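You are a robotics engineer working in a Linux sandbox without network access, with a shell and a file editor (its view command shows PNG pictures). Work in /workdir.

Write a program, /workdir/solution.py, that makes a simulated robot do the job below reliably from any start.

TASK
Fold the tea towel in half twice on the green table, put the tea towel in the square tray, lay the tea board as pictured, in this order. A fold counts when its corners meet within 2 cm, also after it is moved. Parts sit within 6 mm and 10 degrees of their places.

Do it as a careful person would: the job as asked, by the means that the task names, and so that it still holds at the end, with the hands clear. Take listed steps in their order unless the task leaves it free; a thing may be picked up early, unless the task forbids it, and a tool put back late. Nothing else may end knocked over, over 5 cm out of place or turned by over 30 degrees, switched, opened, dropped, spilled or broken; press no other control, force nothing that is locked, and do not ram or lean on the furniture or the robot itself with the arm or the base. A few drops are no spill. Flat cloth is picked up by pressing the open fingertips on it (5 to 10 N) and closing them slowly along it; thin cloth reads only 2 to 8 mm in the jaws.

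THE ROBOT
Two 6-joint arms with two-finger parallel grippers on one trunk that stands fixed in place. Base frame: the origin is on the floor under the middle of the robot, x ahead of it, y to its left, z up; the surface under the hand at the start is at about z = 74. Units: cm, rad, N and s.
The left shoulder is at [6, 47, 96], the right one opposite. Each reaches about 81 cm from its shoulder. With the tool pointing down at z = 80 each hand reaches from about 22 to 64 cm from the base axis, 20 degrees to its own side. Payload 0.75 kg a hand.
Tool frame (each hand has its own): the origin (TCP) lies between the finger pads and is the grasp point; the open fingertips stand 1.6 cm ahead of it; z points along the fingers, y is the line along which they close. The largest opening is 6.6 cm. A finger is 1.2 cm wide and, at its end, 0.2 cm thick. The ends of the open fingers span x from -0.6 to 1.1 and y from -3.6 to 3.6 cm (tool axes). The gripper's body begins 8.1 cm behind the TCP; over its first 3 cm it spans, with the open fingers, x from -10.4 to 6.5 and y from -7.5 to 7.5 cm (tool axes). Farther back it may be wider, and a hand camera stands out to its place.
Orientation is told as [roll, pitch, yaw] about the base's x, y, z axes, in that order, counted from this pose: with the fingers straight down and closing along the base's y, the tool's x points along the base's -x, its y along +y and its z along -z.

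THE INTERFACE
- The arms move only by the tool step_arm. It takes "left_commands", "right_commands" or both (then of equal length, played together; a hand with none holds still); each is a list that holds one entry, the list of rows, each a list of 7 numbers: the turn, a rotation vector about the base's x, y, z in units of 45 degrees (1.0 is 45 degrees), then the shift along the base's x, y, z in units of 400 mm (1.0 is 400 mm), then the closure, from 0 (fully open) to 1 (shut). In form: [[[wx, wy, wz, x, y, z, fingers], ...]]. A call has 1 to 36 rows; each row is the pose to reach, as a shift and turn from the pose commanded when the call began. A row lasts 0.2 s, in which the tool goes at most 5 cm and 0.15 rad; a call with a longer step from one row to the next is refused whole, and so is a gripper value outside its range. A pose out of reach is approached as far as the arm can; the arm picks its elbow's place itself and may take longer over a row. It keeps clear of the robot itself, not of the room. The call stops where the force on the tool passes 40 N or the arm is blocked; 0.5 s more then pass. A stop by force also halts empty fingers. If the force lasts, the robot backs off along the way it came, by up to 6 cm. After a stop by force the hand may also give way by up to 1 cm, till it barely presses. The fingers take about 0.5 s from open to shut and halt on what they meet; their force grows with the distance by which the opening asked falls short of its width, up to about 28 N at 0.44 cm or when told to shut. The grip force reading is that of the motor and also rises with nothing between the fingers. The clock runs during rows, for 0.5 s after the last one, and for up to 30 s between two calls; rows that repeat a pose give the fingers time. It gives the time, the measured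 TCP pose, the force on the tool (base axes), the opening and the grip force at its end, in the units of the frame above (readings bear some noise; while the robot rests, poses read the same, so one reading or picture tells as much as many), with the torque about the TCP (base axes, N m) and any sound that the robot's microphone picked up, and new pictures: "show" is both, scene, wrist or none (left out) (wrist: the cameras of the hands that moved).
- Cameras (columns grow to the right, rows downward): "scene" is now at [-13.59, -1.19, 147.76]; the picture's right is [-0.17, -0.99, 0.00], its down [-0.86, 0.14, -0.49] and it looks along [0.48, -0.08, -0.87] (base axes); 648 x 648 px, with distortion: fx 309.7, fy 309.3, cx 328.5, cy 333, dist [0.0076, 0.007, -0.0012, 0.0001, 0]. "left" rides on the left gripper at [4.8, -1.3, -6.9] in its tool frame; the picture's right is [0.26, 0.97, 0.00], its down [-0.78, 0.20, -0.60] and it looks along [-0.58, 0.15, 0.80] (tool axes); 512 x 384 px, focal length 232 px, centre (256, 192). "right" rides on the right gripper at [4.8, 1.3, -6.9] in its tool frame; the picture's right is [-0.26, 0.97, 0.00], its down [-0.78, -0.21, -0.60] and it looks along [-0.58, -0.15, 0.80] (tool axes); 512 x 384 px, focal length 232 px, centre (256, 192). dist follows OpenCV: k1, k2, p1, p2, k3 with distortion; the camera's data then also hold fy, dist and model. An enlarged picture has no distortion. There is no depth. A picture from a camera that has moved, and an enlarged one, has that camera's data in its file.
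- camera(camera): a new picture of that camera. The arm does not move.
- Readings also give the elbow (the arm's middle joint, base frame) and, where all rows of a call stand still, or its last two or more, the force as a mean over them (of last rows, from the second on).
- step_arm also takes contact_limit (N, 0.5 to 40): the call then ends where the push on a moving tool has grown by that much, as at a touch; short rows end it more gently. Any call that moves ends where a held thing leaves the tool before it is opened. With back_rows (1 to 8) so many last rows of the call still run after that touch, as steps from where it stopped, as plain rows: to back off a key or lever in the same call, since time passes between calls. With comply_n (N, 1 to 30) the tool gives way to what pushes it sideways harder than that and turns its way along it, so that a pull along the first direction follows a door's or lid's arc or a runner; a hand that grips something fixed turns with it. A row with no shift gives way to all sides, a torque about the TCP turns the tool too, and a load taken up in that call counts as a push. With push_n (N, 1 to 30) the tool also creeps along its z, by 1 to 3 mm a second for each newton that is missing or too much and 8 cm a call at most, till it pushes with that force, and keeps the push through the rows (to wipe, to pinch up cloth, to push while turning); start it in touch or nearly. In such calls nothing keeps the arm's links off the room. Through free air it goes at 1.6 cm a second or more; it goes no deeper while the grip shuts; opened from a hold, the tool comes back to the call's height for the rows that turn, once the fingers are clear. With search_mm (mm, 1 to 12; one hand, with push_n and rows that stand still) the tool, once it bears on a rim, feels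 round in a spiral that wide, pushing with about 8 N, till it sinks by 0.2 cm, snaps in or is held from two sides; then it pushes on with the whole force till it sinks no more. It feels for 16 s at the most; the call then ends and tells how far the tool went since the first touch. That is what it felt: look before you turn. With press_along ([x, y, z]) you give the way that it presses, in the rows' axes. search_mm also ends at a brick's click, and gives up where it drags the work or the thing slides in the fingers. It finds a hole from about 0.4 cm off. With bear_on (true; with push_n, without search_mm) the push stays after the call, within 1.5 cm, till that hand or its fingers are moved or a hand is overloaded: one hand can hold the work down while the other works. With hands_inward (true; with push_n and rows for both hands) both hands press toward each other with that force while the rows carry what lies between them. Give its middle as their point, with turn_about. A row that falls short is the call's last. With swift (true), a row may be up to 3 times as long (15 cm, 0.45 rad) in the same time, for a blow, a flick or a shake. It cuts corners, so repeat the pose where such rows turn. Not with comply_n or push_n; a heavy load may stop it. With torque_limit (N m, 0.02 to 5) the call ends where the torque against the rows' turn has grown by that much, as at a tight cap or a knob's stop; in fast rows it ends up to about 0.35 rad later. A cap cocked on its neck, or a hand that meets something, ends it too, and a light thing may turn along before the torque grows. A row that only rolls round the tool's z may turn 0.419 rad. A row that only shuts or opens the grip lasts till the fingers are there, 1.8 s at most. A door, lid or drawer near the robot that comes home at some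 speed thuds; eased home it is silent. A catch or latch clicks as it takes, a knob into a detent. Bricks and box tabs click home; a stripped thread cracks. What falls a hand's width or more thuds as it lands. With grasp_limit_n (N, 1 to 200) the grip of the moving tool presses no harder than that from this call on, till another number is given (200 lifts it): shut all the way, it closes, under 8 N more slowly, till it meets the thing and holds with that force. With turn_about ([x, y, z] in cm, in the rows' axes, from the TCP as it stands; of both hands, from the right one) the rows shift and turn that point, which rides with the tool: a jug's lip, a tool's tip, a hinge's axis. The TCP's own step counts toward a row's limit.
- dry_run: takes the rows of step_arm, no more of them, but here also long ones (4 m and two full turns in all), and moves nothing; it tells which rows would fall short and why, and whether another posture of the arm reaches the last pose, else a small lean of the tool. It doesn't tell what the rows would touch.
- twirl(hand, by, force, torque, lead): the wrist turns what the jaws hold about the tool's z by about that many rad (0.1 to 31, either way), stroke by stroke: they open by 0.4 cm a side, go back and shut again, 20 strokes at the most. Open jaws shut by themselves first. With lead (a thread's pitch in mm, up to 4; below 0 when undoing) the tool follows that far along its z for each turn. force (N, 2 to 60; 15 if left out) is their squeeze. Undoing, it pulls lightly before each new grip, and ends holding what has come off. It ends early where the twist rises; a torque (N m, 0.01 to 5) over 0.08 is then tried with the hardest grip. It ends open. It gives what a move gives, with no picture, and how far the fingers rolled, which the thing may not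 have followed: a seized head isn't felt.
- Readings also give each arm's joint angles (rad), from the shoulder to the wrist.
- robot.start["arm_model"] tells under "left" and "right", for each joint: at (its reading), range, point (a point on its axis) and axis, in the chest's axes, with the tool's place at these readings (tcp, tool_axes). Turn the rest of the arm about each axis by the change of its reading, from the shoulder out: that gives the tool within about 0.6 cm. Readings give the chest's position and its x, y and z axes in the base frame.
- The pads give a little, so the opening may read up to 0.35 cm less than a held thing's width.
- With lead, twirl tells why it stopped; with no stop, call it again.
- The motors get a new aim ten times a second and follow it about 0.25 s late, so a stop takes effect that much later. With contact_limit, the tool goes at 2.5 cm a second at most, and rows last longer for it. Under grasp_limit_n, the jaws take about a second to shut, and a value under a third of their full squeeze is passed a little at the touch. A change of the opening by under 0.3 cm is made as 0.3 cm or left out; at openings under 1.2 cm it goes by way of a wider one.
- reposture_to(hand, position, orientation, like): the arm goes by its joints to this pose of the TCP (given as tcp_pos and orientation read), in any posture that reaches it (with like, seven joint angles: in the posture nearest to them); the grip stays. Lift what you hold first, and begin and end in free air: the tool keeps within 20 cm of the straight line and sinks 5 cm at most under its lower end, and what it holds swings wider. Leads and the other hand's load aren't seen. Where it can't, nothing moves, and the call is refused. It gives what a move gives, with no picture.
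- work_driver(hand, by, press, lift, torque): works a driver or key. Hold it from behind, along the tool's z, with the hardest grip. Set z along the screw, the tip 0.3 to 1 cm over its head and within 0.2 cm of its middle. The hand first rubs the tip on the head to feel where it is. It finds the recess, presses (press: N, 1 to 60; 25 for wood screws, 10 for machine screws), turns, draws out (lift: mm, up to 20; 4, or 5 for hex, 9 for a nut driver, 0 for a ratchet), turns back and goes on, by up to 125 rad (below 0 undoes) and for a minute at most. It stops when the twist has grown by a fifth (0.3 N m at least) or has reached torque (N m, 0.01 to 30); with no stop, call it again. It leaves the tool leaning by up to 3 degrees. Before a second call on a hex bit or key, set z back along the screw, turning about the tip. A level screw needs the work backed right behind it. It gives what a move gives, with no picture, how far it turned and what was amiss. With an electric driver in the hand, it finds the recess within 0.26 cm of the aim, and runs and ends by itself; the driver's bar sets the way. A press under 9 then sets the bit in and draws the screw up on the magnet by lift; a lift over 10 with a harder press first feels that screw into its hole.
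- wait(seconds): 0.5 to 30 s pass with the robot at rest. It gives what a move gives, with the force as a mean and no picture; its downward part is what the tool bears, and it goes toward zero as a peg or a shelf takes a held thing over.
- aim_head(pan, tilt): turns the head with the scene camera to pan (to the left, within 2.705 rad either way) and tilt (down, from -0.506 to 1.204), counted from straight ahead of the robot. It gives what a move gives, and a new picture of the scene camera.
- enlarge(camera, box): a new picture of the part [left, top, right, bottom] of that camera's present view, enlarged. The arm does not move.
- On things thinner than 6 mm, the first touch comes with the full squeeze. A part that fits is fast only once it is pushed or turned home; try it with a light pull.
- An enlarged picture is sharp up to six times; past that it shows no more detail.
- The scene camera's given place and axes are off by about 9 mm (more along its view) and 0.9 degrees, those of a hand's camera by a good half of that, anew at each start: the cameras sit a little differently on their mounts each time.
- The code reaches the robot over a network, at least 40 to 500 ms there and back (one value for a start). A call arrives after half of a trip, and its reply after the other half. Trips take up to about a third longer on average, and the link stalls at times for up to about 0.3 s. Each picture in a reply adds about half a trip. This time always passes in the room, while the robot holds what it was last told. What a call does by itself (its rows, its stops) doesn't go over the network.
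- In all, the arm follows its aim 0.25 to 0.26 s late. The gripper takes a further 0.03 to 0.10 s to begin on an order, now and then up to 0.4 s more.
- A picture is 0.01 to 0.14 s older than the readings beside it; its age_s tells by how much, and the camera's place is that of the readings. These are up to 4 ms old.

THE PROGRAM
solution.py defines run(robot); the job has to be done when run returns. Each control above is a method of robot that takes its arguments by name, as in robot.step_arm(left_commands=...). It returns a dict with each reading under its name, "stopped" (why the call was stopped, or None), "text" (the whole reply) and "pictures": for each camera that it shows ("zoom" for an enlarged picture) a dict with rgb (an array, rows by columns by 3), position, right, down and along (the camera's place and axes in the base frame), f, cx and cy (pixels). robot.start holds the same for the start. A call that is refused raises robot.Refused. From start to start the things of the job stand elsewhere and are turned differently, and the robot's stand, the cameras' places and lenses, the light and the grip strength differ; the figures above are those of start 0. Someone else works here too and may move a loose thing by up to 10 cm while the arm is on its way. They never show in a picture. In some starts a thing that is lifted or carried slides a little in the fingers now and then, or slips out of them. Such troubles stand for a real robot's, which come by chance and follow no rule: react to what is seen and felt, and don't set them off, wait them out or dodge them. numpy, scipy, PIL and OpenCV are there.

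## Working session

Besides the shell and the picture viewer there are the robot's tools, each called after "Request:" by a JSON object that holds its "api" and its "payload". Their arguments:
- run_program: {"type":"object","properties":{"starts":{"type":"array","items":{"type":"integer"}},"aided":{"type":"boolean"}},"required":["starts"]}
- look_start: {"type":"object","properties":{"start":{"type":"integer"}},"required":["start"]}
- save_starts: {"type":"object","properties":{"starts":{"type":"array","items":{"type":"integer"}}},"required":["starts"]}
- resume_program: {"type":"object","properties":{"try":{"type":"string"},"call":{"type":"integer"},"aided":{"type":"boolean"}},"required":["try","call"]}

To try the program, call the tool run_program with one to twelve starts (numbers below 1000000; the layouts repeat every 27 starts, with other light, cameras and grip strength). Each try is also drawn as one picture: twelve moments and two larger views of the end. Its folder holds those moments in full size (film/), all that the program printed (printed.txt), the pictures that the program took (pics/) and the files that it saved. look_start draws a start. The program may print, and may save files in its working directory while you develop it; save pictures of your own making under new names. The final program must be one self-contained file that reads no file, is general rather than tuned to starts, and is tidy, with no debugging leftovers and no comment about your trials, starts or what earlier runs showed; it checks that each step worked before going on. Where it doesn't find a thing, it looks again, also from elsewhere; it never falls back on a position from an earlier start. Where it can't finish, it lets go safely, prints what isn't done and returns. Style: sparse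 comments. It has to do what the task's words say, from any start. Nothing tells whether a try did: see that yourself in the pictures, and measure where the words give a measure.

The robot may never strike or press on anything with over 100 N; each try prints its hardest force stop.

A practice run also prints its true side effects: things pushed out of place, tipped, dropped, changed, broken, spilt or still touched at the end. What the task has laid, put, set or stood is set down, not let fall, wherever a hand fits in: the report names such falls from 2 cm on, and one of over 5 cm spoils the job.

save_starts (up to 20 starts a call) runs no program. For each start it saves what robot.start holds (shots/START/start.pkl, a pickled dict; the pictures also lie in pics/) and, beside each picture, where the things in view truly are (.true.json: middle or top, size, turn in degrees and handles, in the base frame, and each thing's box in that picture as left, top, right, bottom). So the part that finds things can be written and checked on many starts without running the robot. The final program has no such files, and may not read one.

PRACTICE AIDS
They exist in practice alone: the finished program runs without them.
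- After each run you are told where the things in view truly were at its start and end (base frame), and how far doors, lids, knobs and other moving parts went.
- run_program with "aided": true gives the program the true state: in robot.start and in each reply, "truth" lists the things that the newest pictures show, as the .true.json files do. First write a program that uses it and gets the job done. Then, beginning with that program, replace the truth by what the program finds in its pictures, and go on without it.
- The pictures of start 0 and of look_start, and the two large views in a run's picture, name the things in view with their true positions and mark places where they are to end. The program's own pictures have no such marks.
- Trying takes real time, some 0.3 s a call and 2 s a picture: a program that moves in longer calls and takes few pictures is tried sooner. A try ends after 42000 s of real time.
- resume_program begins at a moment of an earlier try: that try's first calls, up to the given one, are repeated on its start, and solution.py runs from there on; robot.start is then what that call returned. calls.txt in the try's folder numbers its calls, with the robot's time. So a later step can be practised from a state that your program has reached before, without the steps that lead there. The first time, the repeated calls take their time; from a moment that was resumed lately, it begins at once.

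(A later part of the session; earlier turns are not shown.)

```bash
cd /workdir && cat src/h_folder.py
```

```text
# ---------------------------------------------------------------- handling the towel

PAD = np.array([0.5, 0.0, TIP])
SIDE = {"left": 1, "right": -1}
AHEAD = np.array([1.0, 0.0])
PRESSING = {"press_along": [0, 0, -1]}
PITCHES = np.radians([0, 12, 22, 30, 36, 42, 48, 54, -12, -22, -30])
CARRY_PITCHES = np.radians([12, 22, 30, 36, 42, 47])
TRAIL = 9.0
DRIFT = 0.6
INSET = 3.6
TAKE = 5.6
V = {"inset": 2.2, "pull": 0.4}


def touching(point, axes):
    return point - axes @ PAD, axes


def holding(hand, xy, height, yaw, lean=np.zeros(2)):
    """The pose with the fingertips at a point, leant along a vector and as much farther out as the reach needs."""
    point = at(xy, TABLE + height)
    leans = lean + np.arange(0, 1.3, 0.01)[:, None] * heading(bearing(hand, point))
    fingers = at(unit(leans) * np.sin(norm(leans))[:, None], -np.cos(norm(leans)))
    stretch = norm(point - (HAND_LENGTH + TIP) * fingers - SHOULDER[hand])
    lean = leans[np.argmin(np.maximum(stretch - 2 * norm(leans), 56.6))]
    return touching(point, tool(yaw, norm(lean), angle_of(lean)))


def hand_gap(step):
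    left, right = (position + gripper_points(4.0)[0] @ axes.T for position, axes in step.values())
    return cdist(left, right).min()


def inward_lean(span):
    """How far two hands have to lean toward each other to pinch a span apart without touching."""
    return np.clip(1.0 - 0.034 * span, 0.25, 0.75)


def blend(first, last, part):
    return first + part * (last - first)


@dataclass
class Grip:
    """A place to pinch the cloth. The fingers close across the yaw and lean along it."""
    xy: np.ndarray
    yaw: float
    pitch: float = 0.0
    tilt: float = 0.0
    floor: float = TABLE

    def pose(self, height=0.0):
        axes = turn(self.tilt * at(heading(self.yaw), 0.0)) @ tool(self.yaw, self.pitch, self.yaw)
        return touching(at(self.xy, self.floor + height + 0.6 * abs(np.sin(self.pitch))), axes)

    @property
    def lean(self):
        return self.pitch * heading(self.yaw)


def poses(grips, height=0.0):
    return {hand: grip.pose(height) for hand, grip in grips.items()}


def together(left, right, gap=2.8):
    """Join the costed grips of two hands into pairs that keep clear of each other, the best first."""
    pairs = sorted(((a + b, {"left": one, "right": two}) for a, one in left for b, two in right), key=lambda pair: pair[0])
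    return (pair for pair in pairs if hand_gap(poses(pair[1])) > gap)


class Folder:
    """Spreads the towel, folds it twice and lays it in the tray."""

    def __init__(self, rig, scene, porter):
        self.rig, self.scene, self.porter = rig, scene, porter
        self.place = scene.folding_place()
        self.home = self.place - 2.3 * AHEAD
        elbow_room = np.array([self.place[0] - 7, max(self.place[1], -5), 0])
        self.zone = within(at(self.place, 0.0), FOLDING_SIZE, MAP.xy) | within(elbow_room, np.array([22, 30]), MAP.xy)
        self.room = self.free = self.edge = self.fin = None

    def prepare(self, area=False):
        """Look over the table, clear the folding place and see how the towel lies."""
        self.scene.survey()
        self.porter.clear(self.zone | area)
        self.map_room()
        if not self.scene.towel.any():
            raise Trouble("the towel is not in sight")
        return self.look(MAP.outline(self.scene.towel))

    def map_room(self):
        heights = self.scene.heights(towel=0)
        self.room = Room(heights)
        self.free = MAP.distance_to((heights > TABLE) | ~self.scene.ground)
        self.edge = self.scene.front_edge(self.place[1])

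    def crowding(self, middle, size):
        """What it costs to let the towel cover a rectangle that comes near other things or the table's edge."""
        return 5 * max(0, 1.5 - self.free[within(at(middle, 0.0), np.array(size), MAP.xy)].min()) ** 2

    def look(self, points, margin=3.0, floor=TABLE):
        view = self.rig.look("scene", at(points, floor), margin)
        middle = (np.min(points, 0) + np.max(points, 0)) / 2
        return Cloth(view, middle, floor, grown(self.scene.pixels_of_things(view), 3), self.scene.ground)

    def effort(self, steps, opening=4.0, apart=2.4):
        """What a series of poses of one or both hands costs; infinite if one is blocked or out of reach."""
        worst = max(strain(hand, *pose) for step in steps for hand, pose in step.items())
        if worst > 1:
            return np.inf
        spare = min(self.room.spare(*pose, opening) for step in steps for pose in step.values())
        gap = min(hand_gap(step) for step in steps) if len(steps[0]) == 2 else np.inf
        if spare < 0.1 or gap < apart:
            return np.inf
        return 1.5 * worst ** 2 + 3 * max(0, 1 - spare) + 0.5 * max(0, 4 - gap)

    def grips_at(self, hand, xy, yaw, turns=(0.0,), pitches=PITCHES, tilt=0.0, floor=TABLE):
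        """The ways to pinch at a point with their costs, the best first."""
        grips = [(Grip(xy, yaw + turned, pitch, tilt, floor), 1.5 * abs(turned) + abs(pitch)) for turned in turns for pitch in pitches]
        ways = [(cost + self.effort([{hand: grip.pose()}]), grip) for grip, cost in grips]
        return sorted((way for way in ways if way[0] < np.inf), key=lambda way: way[0])

    def follow(self, steps, **options):
        """Go through poses; tells whether that went undisturbed."""
        return not self.rig.move({hand: [(*step[hand], None) for step in steps] for hand in steps[0]}, **options)

    def lift(self, steps):
        """Go through poses after a pinch. The first one takes the pressure off, so that the others are met."""
        return self.follow(steps[:1], speed=1.5) and self.follow(steps[1:], speed=2.5, spin=0.09)

    def tips(self, hand):
        position, axes = self.rig.pose(hand)
        return position + axes @ PAD

    def holds(self, hand):
        return self.rig.closure[hand] == 1 and 0.08 < self.rig.opening(hand) < 2.0

    def hover(self, grips, width):
        self.rig.move({hand: [(*grip.pose(15), width), (*grip.pose(4), None)] for hand, grip in grips.items()})

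    def press(self, grips, push):
        """Bring the fingertips down on the cloth; tells whether nothing was in the way."""
        aims = {hand: replace(grip, xy=grip.xy - DRIFT * heading(bearing(hand, grip.xy))) for hand, grip in grips.items()}
        if not all(self.follow([poses(aims, height)], rows=2) for height in (2, 0.7)):
            return False
        self.rig.move({hand: [(None, None, None)] for hand in grips}, rows=5, push_n=push, **PRESSING)
        return all(self.tips(hand)[2] < grip.floor + 2.6 for hand, grip in grips.items())

    def pinch(self, grips, width, least=0.08, attempts=3):
        """Press the open fingertips on the cloth and close them, till they hold at least some thickness."""
        rig = self.rig
        self.hover(grips, width)
        empty = grips
        for attempt in range(attempts):
            if not self.press(empty, 6.0 + attempt):
                return False
            for _ in range(3):
                if not rig.move({hand: [(None, None, 0.0)] for hand in empty}, rows=6, push_n=6.0 + attempt, grasp_limit_n=200, **PRESSING):
                    break
            empty = {hand: grip for hand, grip in empty.items() if not self.holds(hand) or rig.opening(hand) < least}
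            if not empty:
                break
            rig.move({hand: [(rig.position(hand) + 3 * UP, None, None), (None, None, width + 0.4 * (attempt + 1))]
                      for hand in empty}, rows=2)
        return not empty

    def release(self, hands, width=3.0, sweep=np.zeros(2)):
        """Open the fingers, moving by sweep meanwhile, and take the hands away."""
        rig = self.rig
        dips = {hand: width / 2 * abs(rig.axes(hand)[2, 1]) for hand in hands}
        rig.move({hand: [(rig.position(hand) + at(sweep, dips[hand]), None, width)] for hand in hands}, rows=4)
        self.leave(hands)

    def unpinch(self, sweep):
        """Open the fingers while they press on the cloth and sweep on, which irons out what they held."""
        rig = self.rig
        ends = {hand: rig.position(hand) + at(sweep, 0.0) for hand in HANDS}
        low = [hand for hand in HANDS if self.tips(hand)[2] < TABLE + 2
               and self.room.spare(ends[hand] - (self.tips(hand)[2] - TABLE - 0.5) * UP, rig.axes(hand), 4.0) > 0.3]
        if len(low) < 2:
            rig.move({hand: [(None, None, 3.0)] for hand in HANDS if hand not in low}, rows=4)
        if low:
            rig.move({hand: [(None, None, None)] for hand in low}, rows=4, push_n=3.0, **PRESSING)
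            rig.move({hand: [(ends[hand] + (rig.position(hand) - ends[hand]) * UP, None, 4.0)] for hand in low},
                     rows=6, push_n=3.0, **PRESSING)
        self.leave(HANDS)

    def leave(self, hands):
        rig = self.rig
        rig.move({hand: [(rig.position(hand) + 3 * UP - 3 * rig.axes(hand)[:, 2], None, None)] for hand in hands}, rows=2)
        rig.park()

    def put_down(self):
        """Lay down whatever the hands still hold, on the folding place."""
        rig = self.rig
        hands = [hand for hand in HANDS if self.holds(hand)]
        if len(hands) == 1 and self.tips(hands[0])[2] > TABLE + 8:
            rig.park([other(hands[0])])
            return self.trail(hands[0])
        if hands:
            rig.move({hand: [(rig.position(hand) - max(self.tips(hand)[2] - TABLE - 2, 0) * UP, None, None)]
                      for hand in hands}, speed=2.5)
        return self.release(HANDS)

    # ------------------------------------------------------------ spreading

    def fetch(self, cloth):
        """Press on the crumpled towel and slide it to where both hands reach all round it."""
        goal = np.array([self.place[0] + 1, np.clip(0, self.place[1] - 5, self.place[1] + 5)])
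        ways = [(cost + self.effort([{hand: replace(grip, xy=goal).pose()}]), hand, grip) for hand in HANDS
                for cost, grip in self.grips_at(hand, cloth.middle, bearing(hand, cloth.middle), (0.0, -0.3, 0.3))[:4]]
        cost, hand, grip = min(ways, key=lambda way: way[0], default=(np.inf,) * 3)
        if cost == np.inf or norm(goal - cloth.middle) < 4:
            return False
        self.hover({hand: grip}, JAW)
        if self.press({hand: grip}, 3.0):
            self.rig.go(hand, at(goal - cloth.middle, 0.0) + self.rig.position(hand), speed=1.0, push_n=3.0, **PRESSING)
        self.leave([hand])
        return True

    def trail(self, hand):
        """Let the towel hang from one hand and draw it out across the folding place."""
        yaw = bearing(hand, self.place)
        lift = [{hand: holding(hand, blend(self.tips(hand)[:2], self.place, 0.7), 33, yaw)}]
        strokes = [[{hand: holding(hand, self.place + along * direction, height, yaw)}
                    for along, height in ((-12, 38), (-12, 38), (-9, 29), (-1, 19), (7, 9), (11, 4), (11, 1.5))]
                   for direction in heading(np.arange(0.4, 6.3, np.pi / 4))]
        if self.follow(lift, speed=3):
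            self.follow(min(strokes, key=self.effort), speed=2.2)
        self.release([hand])

    def spread_by_one(self, cloth, attempt):
        """Draw the towel out by a corner, or by what looks most like one."""
        ways = []
        for index, bend, match in cloth.tips:
            xy = cloth.outline[index] + (4.5 if match > 0.9 else 2.5) * left_of(cloth.tangents[index])
            for hand in HANDS:
                for cost, grip in self.grips_at(hand, xy, bearing(hand, xy), (0.0, -0.6, 0.6))[:1]:
                    ways.append((0.1 * cost - match - 0.1 * bend - 0.3 * (match > 0.9), hand, grip))
        if not ways:
            raise Trouble("the towel is out of reach")
        _, hand, grip = sorted(ways, key=lambda way: way[0])[attempt % 3 % len(ways)]
        if self.pinch({hand: grip}, 3.6):
            above = holding(hand, blend(grip.xy, cloth.middle, 0.6), 18, grip.yaw, grip.lean)
            self.follow([{hand: grip.pose(4)}, {hand: above}], speed=2.5)
        self.put_down()

    def hanging(self, ahead, height, span, tilt=0.0):
        """Both hands holding the towel across the folding place, some way ahead of its middle."""
        return {hand: holding(hand, self.place + [ahead, side * span / 2], height, -side * np.pi / 2,
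                              [tilt, -side * inward_lean(span)]) for hand, side in SIDE.items()}

    def lifting(self, grips, middle):
        """From the pinches up to where the towel hangs free, across the folding place."""
        centre = (grips["left"].xy + grips["right"].xy) / 2
        chord = grips["left"].xy - grips["right"].xy
        span, spin = norm(chord) - 0.6, wrap(np.pi / 2 - angle_of(chord))
        steps = [poses(grips, 3)]
        for xy, height, part in ((blend(centre, middle, 0.3), 10, 0.05), (blend(centre, middle, 0.7), 18, 0.2),
                                 (blend(middle, self.place, 0.2), 24, 0.4), (blend(middle, self.place, 0.5), 28, 0.6),
                                 (blend(middle, self.place, 0.8), 30, 0.8), (self.place, 30, 1.0)):
            across = heading(angle_of(chord) + part * spin)
            steps.append({})
            for hand, side in SIDE.items():
                grip = grips[hand]
                yaw = grip.yaw + part * (spin + wrap(-side * np.pi / 2 - spin - grip.yaw))
                lean = blend(grip.lean, -side * inward_lean(span) * across, min(1, 2 * part))
                steps[-1][hand] = holding(hand, xy + side * span / 2 * across, height, yaw, lean)
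        return steps

    def raised(self, step):
        """A step with each hand lifted a little where it would touch something."""
        rises = np.arange(0, 3.6, 0.5)
        return {hand: (position + next((rise for rise in rises if self.room.spare(position + rise * UP, axes, 3.0) > 0.3), 0) * UP, axes)
                for hand, (position, axes) in step.items()}

    def laying(self, span, sense):
        """The cost and the poses of a stroke that lays the hanging towel down, as long as the hands reach.

        Coming down, the hands point onward and go back a little, so that the hem does not get under the towel.
        """
        drop = TOWEL - INSET - 1.7
        parts = np.array([0, 0, 0.04, 0.17, 0.35, 0.58, 0.78, 0.9, 1.03, 1.02, 0.96])
        heights = (drop + 5, drop + 5, drop + 2.8, drop, drop - 3.7, drop - 8.2, 10.5, 7.5, 4.2, 2.2, 0.9)
        tilts = sense * np.array([0, 0, 0, 0, 0, 0.15, 0.35, 0.55, 0.7, 0.65, 0.1])
        edge = self.edge - self.place[0]
        ends = sense * np.array([-17, 9.3])
        best = np.inf, None
        for shift, share in product((0, 1.5, 3, 4.5, 7, 10), (1.0, 0.5)):
            first, last = np.maximum(ends - shift, np.minimum(ends, edge + (0.5 if sense > 0 else 8.5)))
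            level = [self.hanging(ahead, height, span, tilt)
                     for ahead, height, tilt in zip(blend(first, last, parts), heights, share * tilts)]
            steps = list(map(self.raised, level))
            cost = self.effort(steps, 3.0) + 0.2 * shift + 0.6 * (np.ptp(ends) - abs(last - first)) + 3 * (1 - share)
< truncated lines 298-394 >
...ip)
                    for cost, grip in self.touches(hand, point)[:25]]
            return [way for way in ways if way[0] < np.inf]

        for _, grips in islice(together(*map(reachable, HANDS, points, shifts)), 1):
            self.slide(grips, dict(zip(HANDS, shifts)))
            return True
        return False

    def swivel(self, cloth, sense):
        """Give the towel a quarter turn on the spot."""
        arms = 0.72 * (cloth.corners[[3, 1] if sense > 0 else [0, 2]] - cloth.middle)
        angles = angle_of(arms)[:, None] + sense * np.linspace(0, np.pi / 2, 6)[1:]
        return self.drag(cloth.middle + arms, norm(arms)[:, None, None] * heading(angles) - arms[:, None])

    def comb(self, cloth):
        """Slide a hem out over the table's edge and back: the edge turns out a corner that is tucked under."""
        if not cloth.ears or min(cloth.ears) > 1 and not self.swivel(cloth, 1 if 3 in cloth.ears else -1):
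            return False
        if min(cloth.ears) > 1:
            cloth = self.prepare()
        near, far = cloth.corners[:2], cloth.corners[:1:-1]
        way = min(max(x + 3.8 - self.scene.front_edge(y) for x, y in near[[k for k in cloth.ears if k < 2] or [0, 1]]), 16)
        sides = [blend(near, near[::-1], 0.15), blend(far, far[::-1], 0.15)]
        if any(self.drag(blend(*sides, part), [[-way * AHEAD]] * 2) for part in (0.25, 0.35, 0.45)):
            cloth = self.prepare()
            far = cloth.outline[[np.argmax(cloth.outline @ [1, side]) for side in (1, -1)]]
            self.drag(far + 5 * unit(cloth.middle - far), [[(self.place[0] + 9.7 - far[:, 0].mean() + 3.5) * AHEAD]] * 2)
        return True

    def lies_flat(self, cloth, leniency):
        if cloth.area < 0.9 * TOWEL ** 2 or cloth.ears and leniency < 2:
            return False
        _, stray, lack = cloth.flaws(TOWEL, TOWEL)
        slack = TOWEL - norm(cloth.ends - np.roll(cloth.ends, 1, 0))
        return slack.max() < 0.9 * leniency and stray < 1.2 * leniency and lack < 1.3 * leniency

    def retrieve(self, cloth):
        """Take the towel back out of the tray."""
        floor = TRAY_FLOOR
        ways = [way for part in (0.0, 0.25) for point in blend(cloth.middle, cloth.corners, part)
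                for way in self.grips_at("left", point, bearing("left", point), (0.0, -0.6, 0.6), floor=floor)[:1]]
        if not ways:
            raise Trouble("the towel is out of reach")
        grip = min(ways, key=lambda way: way[0])[1]
        if self.pinch({"left": grip}, 3.6):
            self.lift([{"left": grip.pose(3)}, {"left": holding("left", grip.xy, 30, grip.yaw, grip.lean)}])
        self.put_down()

    def spread(self):
        cloth = self.prepare()
        for _ in range(3):
            if within(self.scene.tray, TRAY_SIZE, cloth.middle):
                self.retrieve(cloth)
                cloth = self.prepare()
        if cloth.area < 0.6 * TOWEL ** 2 and self.fetch(cloth):
            cloth = self.prepare()
        for attempt in range(10):
            tried = {}
            for pulls in range(6):
                if self.lies_flat(cloth, 1 + 0.1 * attempt):
                    return cloth
                if pulls == 5 or not cloth.is_open:
                    break
                if not self.smooth(cloth, tried):
                    if "comb" in tried or not self.comb(cloth):
                        break
                    tried = {"comb": 0}
                cloth = self.prepare()
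            if self.lies_flat(cloth, 1.4 + 0.15 * attempt):
                return cloth
            plan = self.plan_spreading(cloth, bool(cloth.ears) and "comb" in tried)
            if plan:
                self.spread_by_two(cloth, *plan)
            else:
                self.spread_by_one(cloth, attempt)
            cloth = self.prepare()
        raise Trouble("the towel could not be spread")

    # ------------------------------------------------------------ folding

    def halving(self, grips, strip, far, bow, tilt):
        """Lift the towel by its middle line, turn that till one hand is ahead and lay both halves down to its left."""
        near = other(far)
        centre, chord = (grips[near].xy + grips[far].xy) / 2, grips[far].xy - grips[near].xy

        def step(xy, height, part, back=0.0):
            yaw = blend(angle_of(chord), 0.0, part)
            return {hand: holding(hand, xy + SIDE[hand] * SIDE[far] * (norm(chord) / 2 - 0.2) * heading(yaw), height, yaw,
                                  blend(grips[hand].lean, bow * (hand == near) * heading(yaw), part) + [0, back])
                    for hand in HANDS}

        start = strip + [0, 9.5]
        lift = [step(centre, height, 0) for height in (3, 10, 16)]
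        lift += [step(blend(centre, start, part), 16, part) for part in (*np.linspace(0.1, 1, 10), 1, 1)]
        stroke = ((8, 13, 0), (2, 8.5, 0.3), (-3, 4, 0.7), (-6.0, 1.8, 1), (-6.1, 1.0, 1))
        return lift, [step(strip + [0, y], height, 1, share * tilt) for y, height, share in stroke]

    def plan_halving(self, cloth, far):
        middles, across = cloth.middle_line()
        ways = {hand: self.grips_at(hand, middle + 1.9 * SIDE[hand] * across + (0.25 - 0.15 * SIDE[far]) * left_of(across),
                                    angle_of(-SIDE[far] * across)) for hand, middle in zip(HANDS, middles)}
        plans = [(np.inf,) * 4]
        for cost, grips in islice(together(**ways), 1):
            for ahead, aside in product((0, 2), np.arange(-8, 12.1, 2)):
                strip = self.home + [ahead, aside]
                later = np.mean([min(self.plan_ridge(strip + [[0, 7 + miss], [0, -7 + miss]], np.array([0, -1.0]))[0], 20)
                                 for miss in (-1, 1.5)])
                later += self.crowding(strip + [0, 1], (TOWEL, 16)) + 0.05 * abs(aside) + 0.2 * ahead
                for bow, tilt in product((0.4, 0.15), (0.6, 0.2)):
                    lift, lay = self.halving(grips, strip, far, bow, tilt)
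                    upright = sum(0.6 - min(axes[1, 2], 0.6) for _, axes in lay[-1].values())
                    plans.append((cost + self.effort(lift + lay, 3.0) + later - bow + 1.5 * upright, grips, lift, lay))
        return min(plans, key=lambda plan: plan[0])

    def fold_once(self, cloth, order=("right", "left")):
        for far in order:
            cost, grips, lift, lay = self.plan_halving(cloth, far)
            if cost < 16:
                break
        if cost < np.inf and self.pinch(grips, 3.6) and self.lift(lift) and self.follow(lay, speed=1.5):
            self.release(HANDS, 3.0, np.array([0, -1.3]))
            return True
        self.put_down()
        return False

    def quartering(self, grips, span, crease):
        """Lift the halved towel by its middle line and draw it out toward a crease, both halves trailing.

        The hands tilt as far back as they can: that keeps the layers from shifting on each other as they bend.
        """
        centre, yaw = (grips["left"].xy + grips["right"].xy) / 2, grips["left"].yaw

        def step(xy, height, tilt=0.0, yaw=-np.pi / 2):
            both = {hand: Grip(xy - side * span / 2 * heading(yaw), yaw + np.pi * (side < 0), 0.57, -side * tilt)
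                    .pose(height - 1.5 * (side > 0)) for hand, side in SIDE.items()}
            hard = max(strain(hand, *pose) for hand, pose in both.items()) > 0.7
            return step(xy, height, tilt - 0.05) if hard and tilt > 0 else both

        start = crease - 15 * AHEAD
        lift = [step(blend(centre, [centre[0], start[1]], part), height, yaw=yaw) for height, part in ((5, 0), (10, 0.1), (16, 0.4))]
        lift += [step(start, 16)] * 3
        stroke = ((-14.5, 13, 0), (-11, 10, 0.35), (-7.5, 8, 0.7), (-3.5, 6.8, 1.0), (-1.2, 4.3, 0.8), (0, 2, 0.55))
        return lift, [step(crease + ahead * AHEAD, height, tilt) for ahead, height, tilt in stroke]

    def plan_ridge(self, middles, across):
        """The cost and the grips of the second fold: the right hand's, where that one pulls to, and the left hand's."""
        for change in (0.0, 0.1, 0.2):
            right = Grip(middles[1] - V["inset"] * across, angle_of(-across), 0.56 + change)
            pulled = replace(right, xy=right.xy + V["pull"] * across)
            left = Grip(middles[0] + 2.5 * across, angle_of(across), 0.72 - change)
            cost = self.effort([{"right": right.pose()}]) + self.effort([{"left": left.pose(), "right": pulled.pose(4)}], 4.9, 2.0)
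            if cost < np.inf:
                break
        return cost + 12 * change + self.effort([{"left": replace(left, pitch=0.57).pose(10)}]), right, pulled, left

    def fold_again(self, cloth):
        """The right hand raises a ridge in both layers, the left one takes its other end, and both fold along it."""
        middles, across = cloth.middle_line()
        taking, right, pulled, left = self.plan_ridge(middles, across)
        grips = {"left": left, "right": pulled}
        plans = []
        for ahead in (-3.5, -2.0, -0.5, 1.5):
            for aside in np.arange(-6, 13, 3):
                crease = self.place + [ahead, aside]
                later = min(self.plan_drawing(crease - 6 * AHEAD, AHEAD, hasty=True)[0], 20)
                lift, lay = self.quartering(grips, 10.0, crease)
                later += self.crowding(crease - 7 * AHEAD, (16, 15)) + 0.1 * abs(ahead + 0.5)
                plans.append((self.effort(lift + lay, 1.0, 1.0) + later, crease))
        cost, crease = min(plans, key=lambda plan: plan[0])
        if (taking + cost < np.inf and self.pinch({"right": right}, 3.8)
                and self.lift([{"right": right.pose(2)}, {"right": pulled.pose(4)}])
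                and self.pinch({"left": left}, 4.9, 0.27)):
            lift, lay = self.quartering(grips, (self.tips("right") - self.tips("left"))[:2] @ across + 0.7, crease)
            if self.lift(lift) and self.follow(lay, speed=1.8):
                self.fin = (self.tips("left") + self.tips("right"))[:2] / 2
                self.release(HANDS, 3.0, 1.3 * AHEAD)
                return True
        self.put_down()
        return False

    # ------------------------------------------------------------ into the tray

    def drawing(self, grip, outward, onward, swing):
        """Draw the folded towel by its crease, like a trailer, over the tray's rim till it lies along onward.

        Gives the poses, the patch of table that the towel sweeps, and how sharply it turns.
        """
        first, last = grip.xy - TRAIL * outward, self.scene.tray[:2] + (5.3 - TRAIL) * onward
        t, reach = np.linspace(0, 1, 18)[:, None], swing * norm(last - first)
        axle = ((1 - t) ** 2 * ((1 + 2 * t) * first + 3 * t * reach * outward)
                + t ** 2 * ((3 - 2 * t) * last - 1.2 * (1 - t) * norm(last - first) * onward))
        facing = np.vstack([outward, unit(np.gradient(axle, axis=0))[1:-1], onward])
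        way = axle + TRAIL * facing
        to_go = np.cumsum(norm(np.diff(way, axis=0, append=way[-1:]))[::-1])[::-1]
        heights = np.interp(to_go, [0, 2.5, 10, 22, 29], [1.3, 2.5, 5.8, 6.0, 2.5])
        tilts = np.interp(to_go, [0, 4, 0.6 * to_go[0], to_go[0]], [0.1, 0.4, 0.4, 0.0])
        turns = np.unwrap(wrap(angle_of(facing) - angle_of(outward)))
        pitches = np.linspace(grip.pitch, min(grip.pitch, 0.6), len(way))
        steps = [{"left": holding("left", xy, height, yaw, pitch * heading(yaw) + tilt * along)}
                 for xy, along, yaw, height, pitch, tilt in zip(way, facing, grip.yaw + turns, heights, pitches, tilts)]
        swept = np.zeros(MAP.shape, np.uint8)
        for middle, along in zip(way - 5.3 * facing, facing):
            fill_hull(swept, np.stack(MAP.index(on_board(np.append(middle, angle_of(along)), 17 * SQUARE))[::-1], 1))
        return steps, swept > 0, np.abs(np.diff(turns)).sum()

    def plan_drawing(self, middle, outward, hasty=False):
        """The best way into the tray for the folded towel: its cost, the grip, the poses, the patch swept, the last heading."""
        scene = self.scene
        things = [MAP.index(thing.foot) + (thing.kind.span,) for thing in scene.loose]
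        plans = [(np.inf,) * 5]
        ways = [(cost + 1.5 * aside + 20 * (tilt + 0.28), grip) for aside, tilt in product((0, 1.5, 3), (-0.28, -0.1))
                for cost, grip in self.grips_at("left", middle + TAKE * outward + aside * left_of(outward),
                                                angle_of(-left_of(outward)), pitches=CARRY_PITCHES, tilt=tilt)]
        for cost, grip in sorted(ways, key=lambda way: way[0])[:1 if hasty else 3]:
            for askew in (0.0, 0.25, 0.7) if hasty else (-0.3, -0.15, 0.0, 0.2, 0.35, 0.7, 1.25, 1.55):
                for swing in (0.3,) if hasty else (0.15, 0.3, 0.45):
                    onward = heading(np.pi / 2 + wrap(4 * scene.tray[2]) / 4 - askew)
                    steps, swept, turning = self.drawing(grip, outward, onward, swing)
                    gap = MAP.distance_to(swept)
                    hindrance = 2 * sum(gap[row, column] < span for row, column, span in things)
                    hindrance += 0.5 * np.sum(swept & (scene.clutter > TABLE + 1)) + 0.02 * np.sum(swept & ~scene.ground)
                    fit = 1.5 * np.sin(2 * askew) ** 4 + 0.8 * turning + 2 * abs(swing - 0.3)
                    plans.append((cost + self.effort(steps, 1.0) + hindrance + fit, grip, steps, swept, onward))
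        return min(plans, key=lambda plan: plan[0])

    def to_tray(self, cloth):
        """Take the crease by its faces while it still stands up, else with a pinch, and draw the towel into the tray."""
        for standing in (True, False):
            for cleared in (False, True):
                near_left, near_right, far_right, far_left = cloth.corners
                outward = left_of(unit(near_right - near_left))
                middle = cloth.corners.mean(0)
                middle += (((near_left + near_right) / 2 - middle) @ outward + 7.2) * outward
                miss = self.fin + (0.3 - TAKE) * outward - middle
                middle += (standing and norm(miss) < 3) * (miss @ outward) * outward
                cost, grip, steps, swept, onward = self.plan_drawing(middle, outward)
                if cost == np.inf:
                    raise Trouble("there is no way to the tray")
                if cleared or not self.porter.standing_in(swept):
                    break
                cloth = self.prepare(swept)
            grip = replace(grip, floor=TABLE - 2.2 * grip.tilt) if standing else replace(grip, tilt=-0.05)
            if self.pinch({"left": grip}, 5.0, 0.3, 1 if standing else 3):
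                if self.lift(steps):
                    self.release(["left"], 2.8, 1.4 * onward)
                    return True
                break
            self.release(["left"])
            cloth = self.prepare()
        self.put_down()
        return False
```

```bash
cd /workdir && sed -n 296,396p src/h_folder.py
```

```text
            steps = list(map(self.raised, level))
            cost = self.effort(steps, 3.0) + 0.2 * shift + 0.6 * (np.ptp(ends) - abs(last - first)) + 3 * (1 - share)
            cost += 0.6 * sum(steps[-1][hand][0][2] - level[-1][hand][0][2] for hand in HANDS)
            best = (cost, steps) if cost < best[0] else best
            if best[0] < 0.2 * shift + 1.5:
                break
        return best

    def plan_spreading(self, cloth, flip=False):
        """The best way to lift the towel with both hands: the grips, the sense of the stroke, whether it is taut."""
        @cache
        def ways(hand, index, sector):
            xy = cloth.outline[index] + INSET * left_of(cloth.tangents[index])
            return self.grips_at(hand, xy, sector * 0.05, (0.0, -0.25, 0.25, -0.5, 0.5))[:16]

        strokes = {sense: self.laying(18.0, sense)[0] + 2.5 * (sense < 0) for sense in (1, -1)}
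        best, plan = -np.inf, None
        for worth, first, second, taut in islice(cloth.pairs(), 120):
            if worth < best + 2:
                break
            along = angle_of(cloth.outline[second] - cloth.outline[first])
            yaws = along + np.clip(wrap(angle_of(cloth.tangents[[first, second]]) - along), -0.5, 0.5) + [0, np.pi]
            for side, hands in ((1, HANDS[::-1]), (-1, HANDS)):
                if side * np.sin(along) < -0.35:
                    continue
                sense = -side if flip else side
                choices = {hand: ways(hand, index, round(yaw / 0.05)) for hand, index, yaw in zip(hands, (first, second), yaws)}
                for cost, grips in islice(together(**choices), 3):
                    cost += self.effort(self.lifting(grips, cloth.middle), 0.5) + strokes[sense] - min(strokes.values())
                    if worth - cost > best:
                        best, plan = worth - cost, (grips, sense, taut)
        return plan

    def span(self):
        return norm(self.tips("left") - self.tips("right"))

    def stretch(self):
        """Draw the hands apart till the cloth between them holds them back."""
        span = self.span()
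        while span < 23 and all(map(self.holds, HANDS)):
            before = span
            stopped = not self.follow([self.hanging(0, 30, span + 2)], rows=3)
            span = self.span()
            if stopped or span < before + 1.0:
                return span - 1.0
        return span

    def spread_by_two(self, cloth, grips, sense, taut):
        """Lift the towel with both hands and lay it down in one stroke that smooths it."""
        if self.pinch(grips, 3.4) and self.lift(self.lifting(grips, cloth.middle)):
            _, stroke = self.laying(self.span() if taut else self.stretch(), sense)
            if stroke and all(map(self.holds, HANDS)) and self.follow(stroke, speed=2.2):
                return self.unpinch(3.0 * sense * AHEAD)
        return self.put_down()

    def touches(self, hand, xy, floor=TABLE):
        """The ways to press a fingertip on a point with their costs, the best first."""
        return self.grips_at(hand, xy, bearing(hand, xy), (0.0, -0.4, 0.4, -0.8, 0.8), floor=floor)

    def slide(self, grips, shifts):
        """Press fingertips on the cloth and slide each through its shifts."""
        rig = self.rig
        self.hover(grips, 0.8)
        if self.press(grips, 3.0):
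            ways = {hand: rig.position(hand) + at(np.atleast_2d(shifts[hand]), 0.0) for hand in grips}
            speed = np.clip(max(np.abs(shift).max() for shift in shifts.values()) / 10, 0.5, 1.2)
            rig.move({hand: [(point, None, None) for point in way] for hand, way in ways.items()},
                     speed=speed, push_n=3.0, **PRESSING)
        self.leave(list(grips))

    def smooth(self, cloth, tried):
        """Pull the ends of a side apart that lie too near to each other; tells whether there is such a side."""
        ends = cloth.ends.copy()
        ends[cloth.ears] = cloth.corners[cloth.ears]
        points = ends + (2.2 + 2 * np.isin(range(4), cloth.ears))[:, None] * unit(cloth.middle - ends)
        touches = [{hand: self.touches(hand, point)[:12] for hand in HANDS} for point in points]
        plans = []
        for first, second in permutations(range(4), 2):
            slack = TOWEL - min(norm(ends[first] - ends[second]), norm(cloth.corners[first] - cloth.corners[second]) + 0.2)
            outward, side = unit(points[first] - points[second]), frozenset((first, second))
            if (first - second) % 2 == 0 or not 0.7 < slack < tried.get(side, np.inf) - 0.3:
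                continue
            for cost, grips in islice(together(touches[first]["left"], touches[second]["right"], 4.0), int(outward[1] > -0.5)):
                shifts = {hand: sense * (slack / 2 + 1.3) * outward for hand, sense in SIDE.items()}
                plans.append((0.3 * cost - slack, side, slack, grips, shifts))
            for hand in HANDS if slack > 1.5 else ():
                for cost, grip in touches[first][hand][:1]:
                    plans.append((6 + 0.3 * cost - 0.5 * (outward @ AHEAD), side, slack, {hand: grip}, {hand: min(slack + 1, 6) * outward}))
        for _, side, slack, grips, shifts in sorted(plans, key=lambda plan: plan[0]):
            if self.effort([{hand: replace(grip, xy=grip.xy + 0.6 * shifts[hand]).pose() for hand, grip in grips.items()}], 0.8) < np.inf:
                tried[side] = slack
                self.slide(grips, shifts)
                return True
        return False

    def drag(self, points, shifts):
        """Slide the whole towel by a point for each hand; tells whether the hands reach that."""
        def reachable(hand, point, way):
            ways = [(cost + self.effort([{hand: replace(grip, xy=point + shift).pose()} for shift in way], 0.8), grip)
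                    for cost, grip in self.touches(hand, point)[:25]]
            return [way for way in ways if way[0] < np.inf]
```

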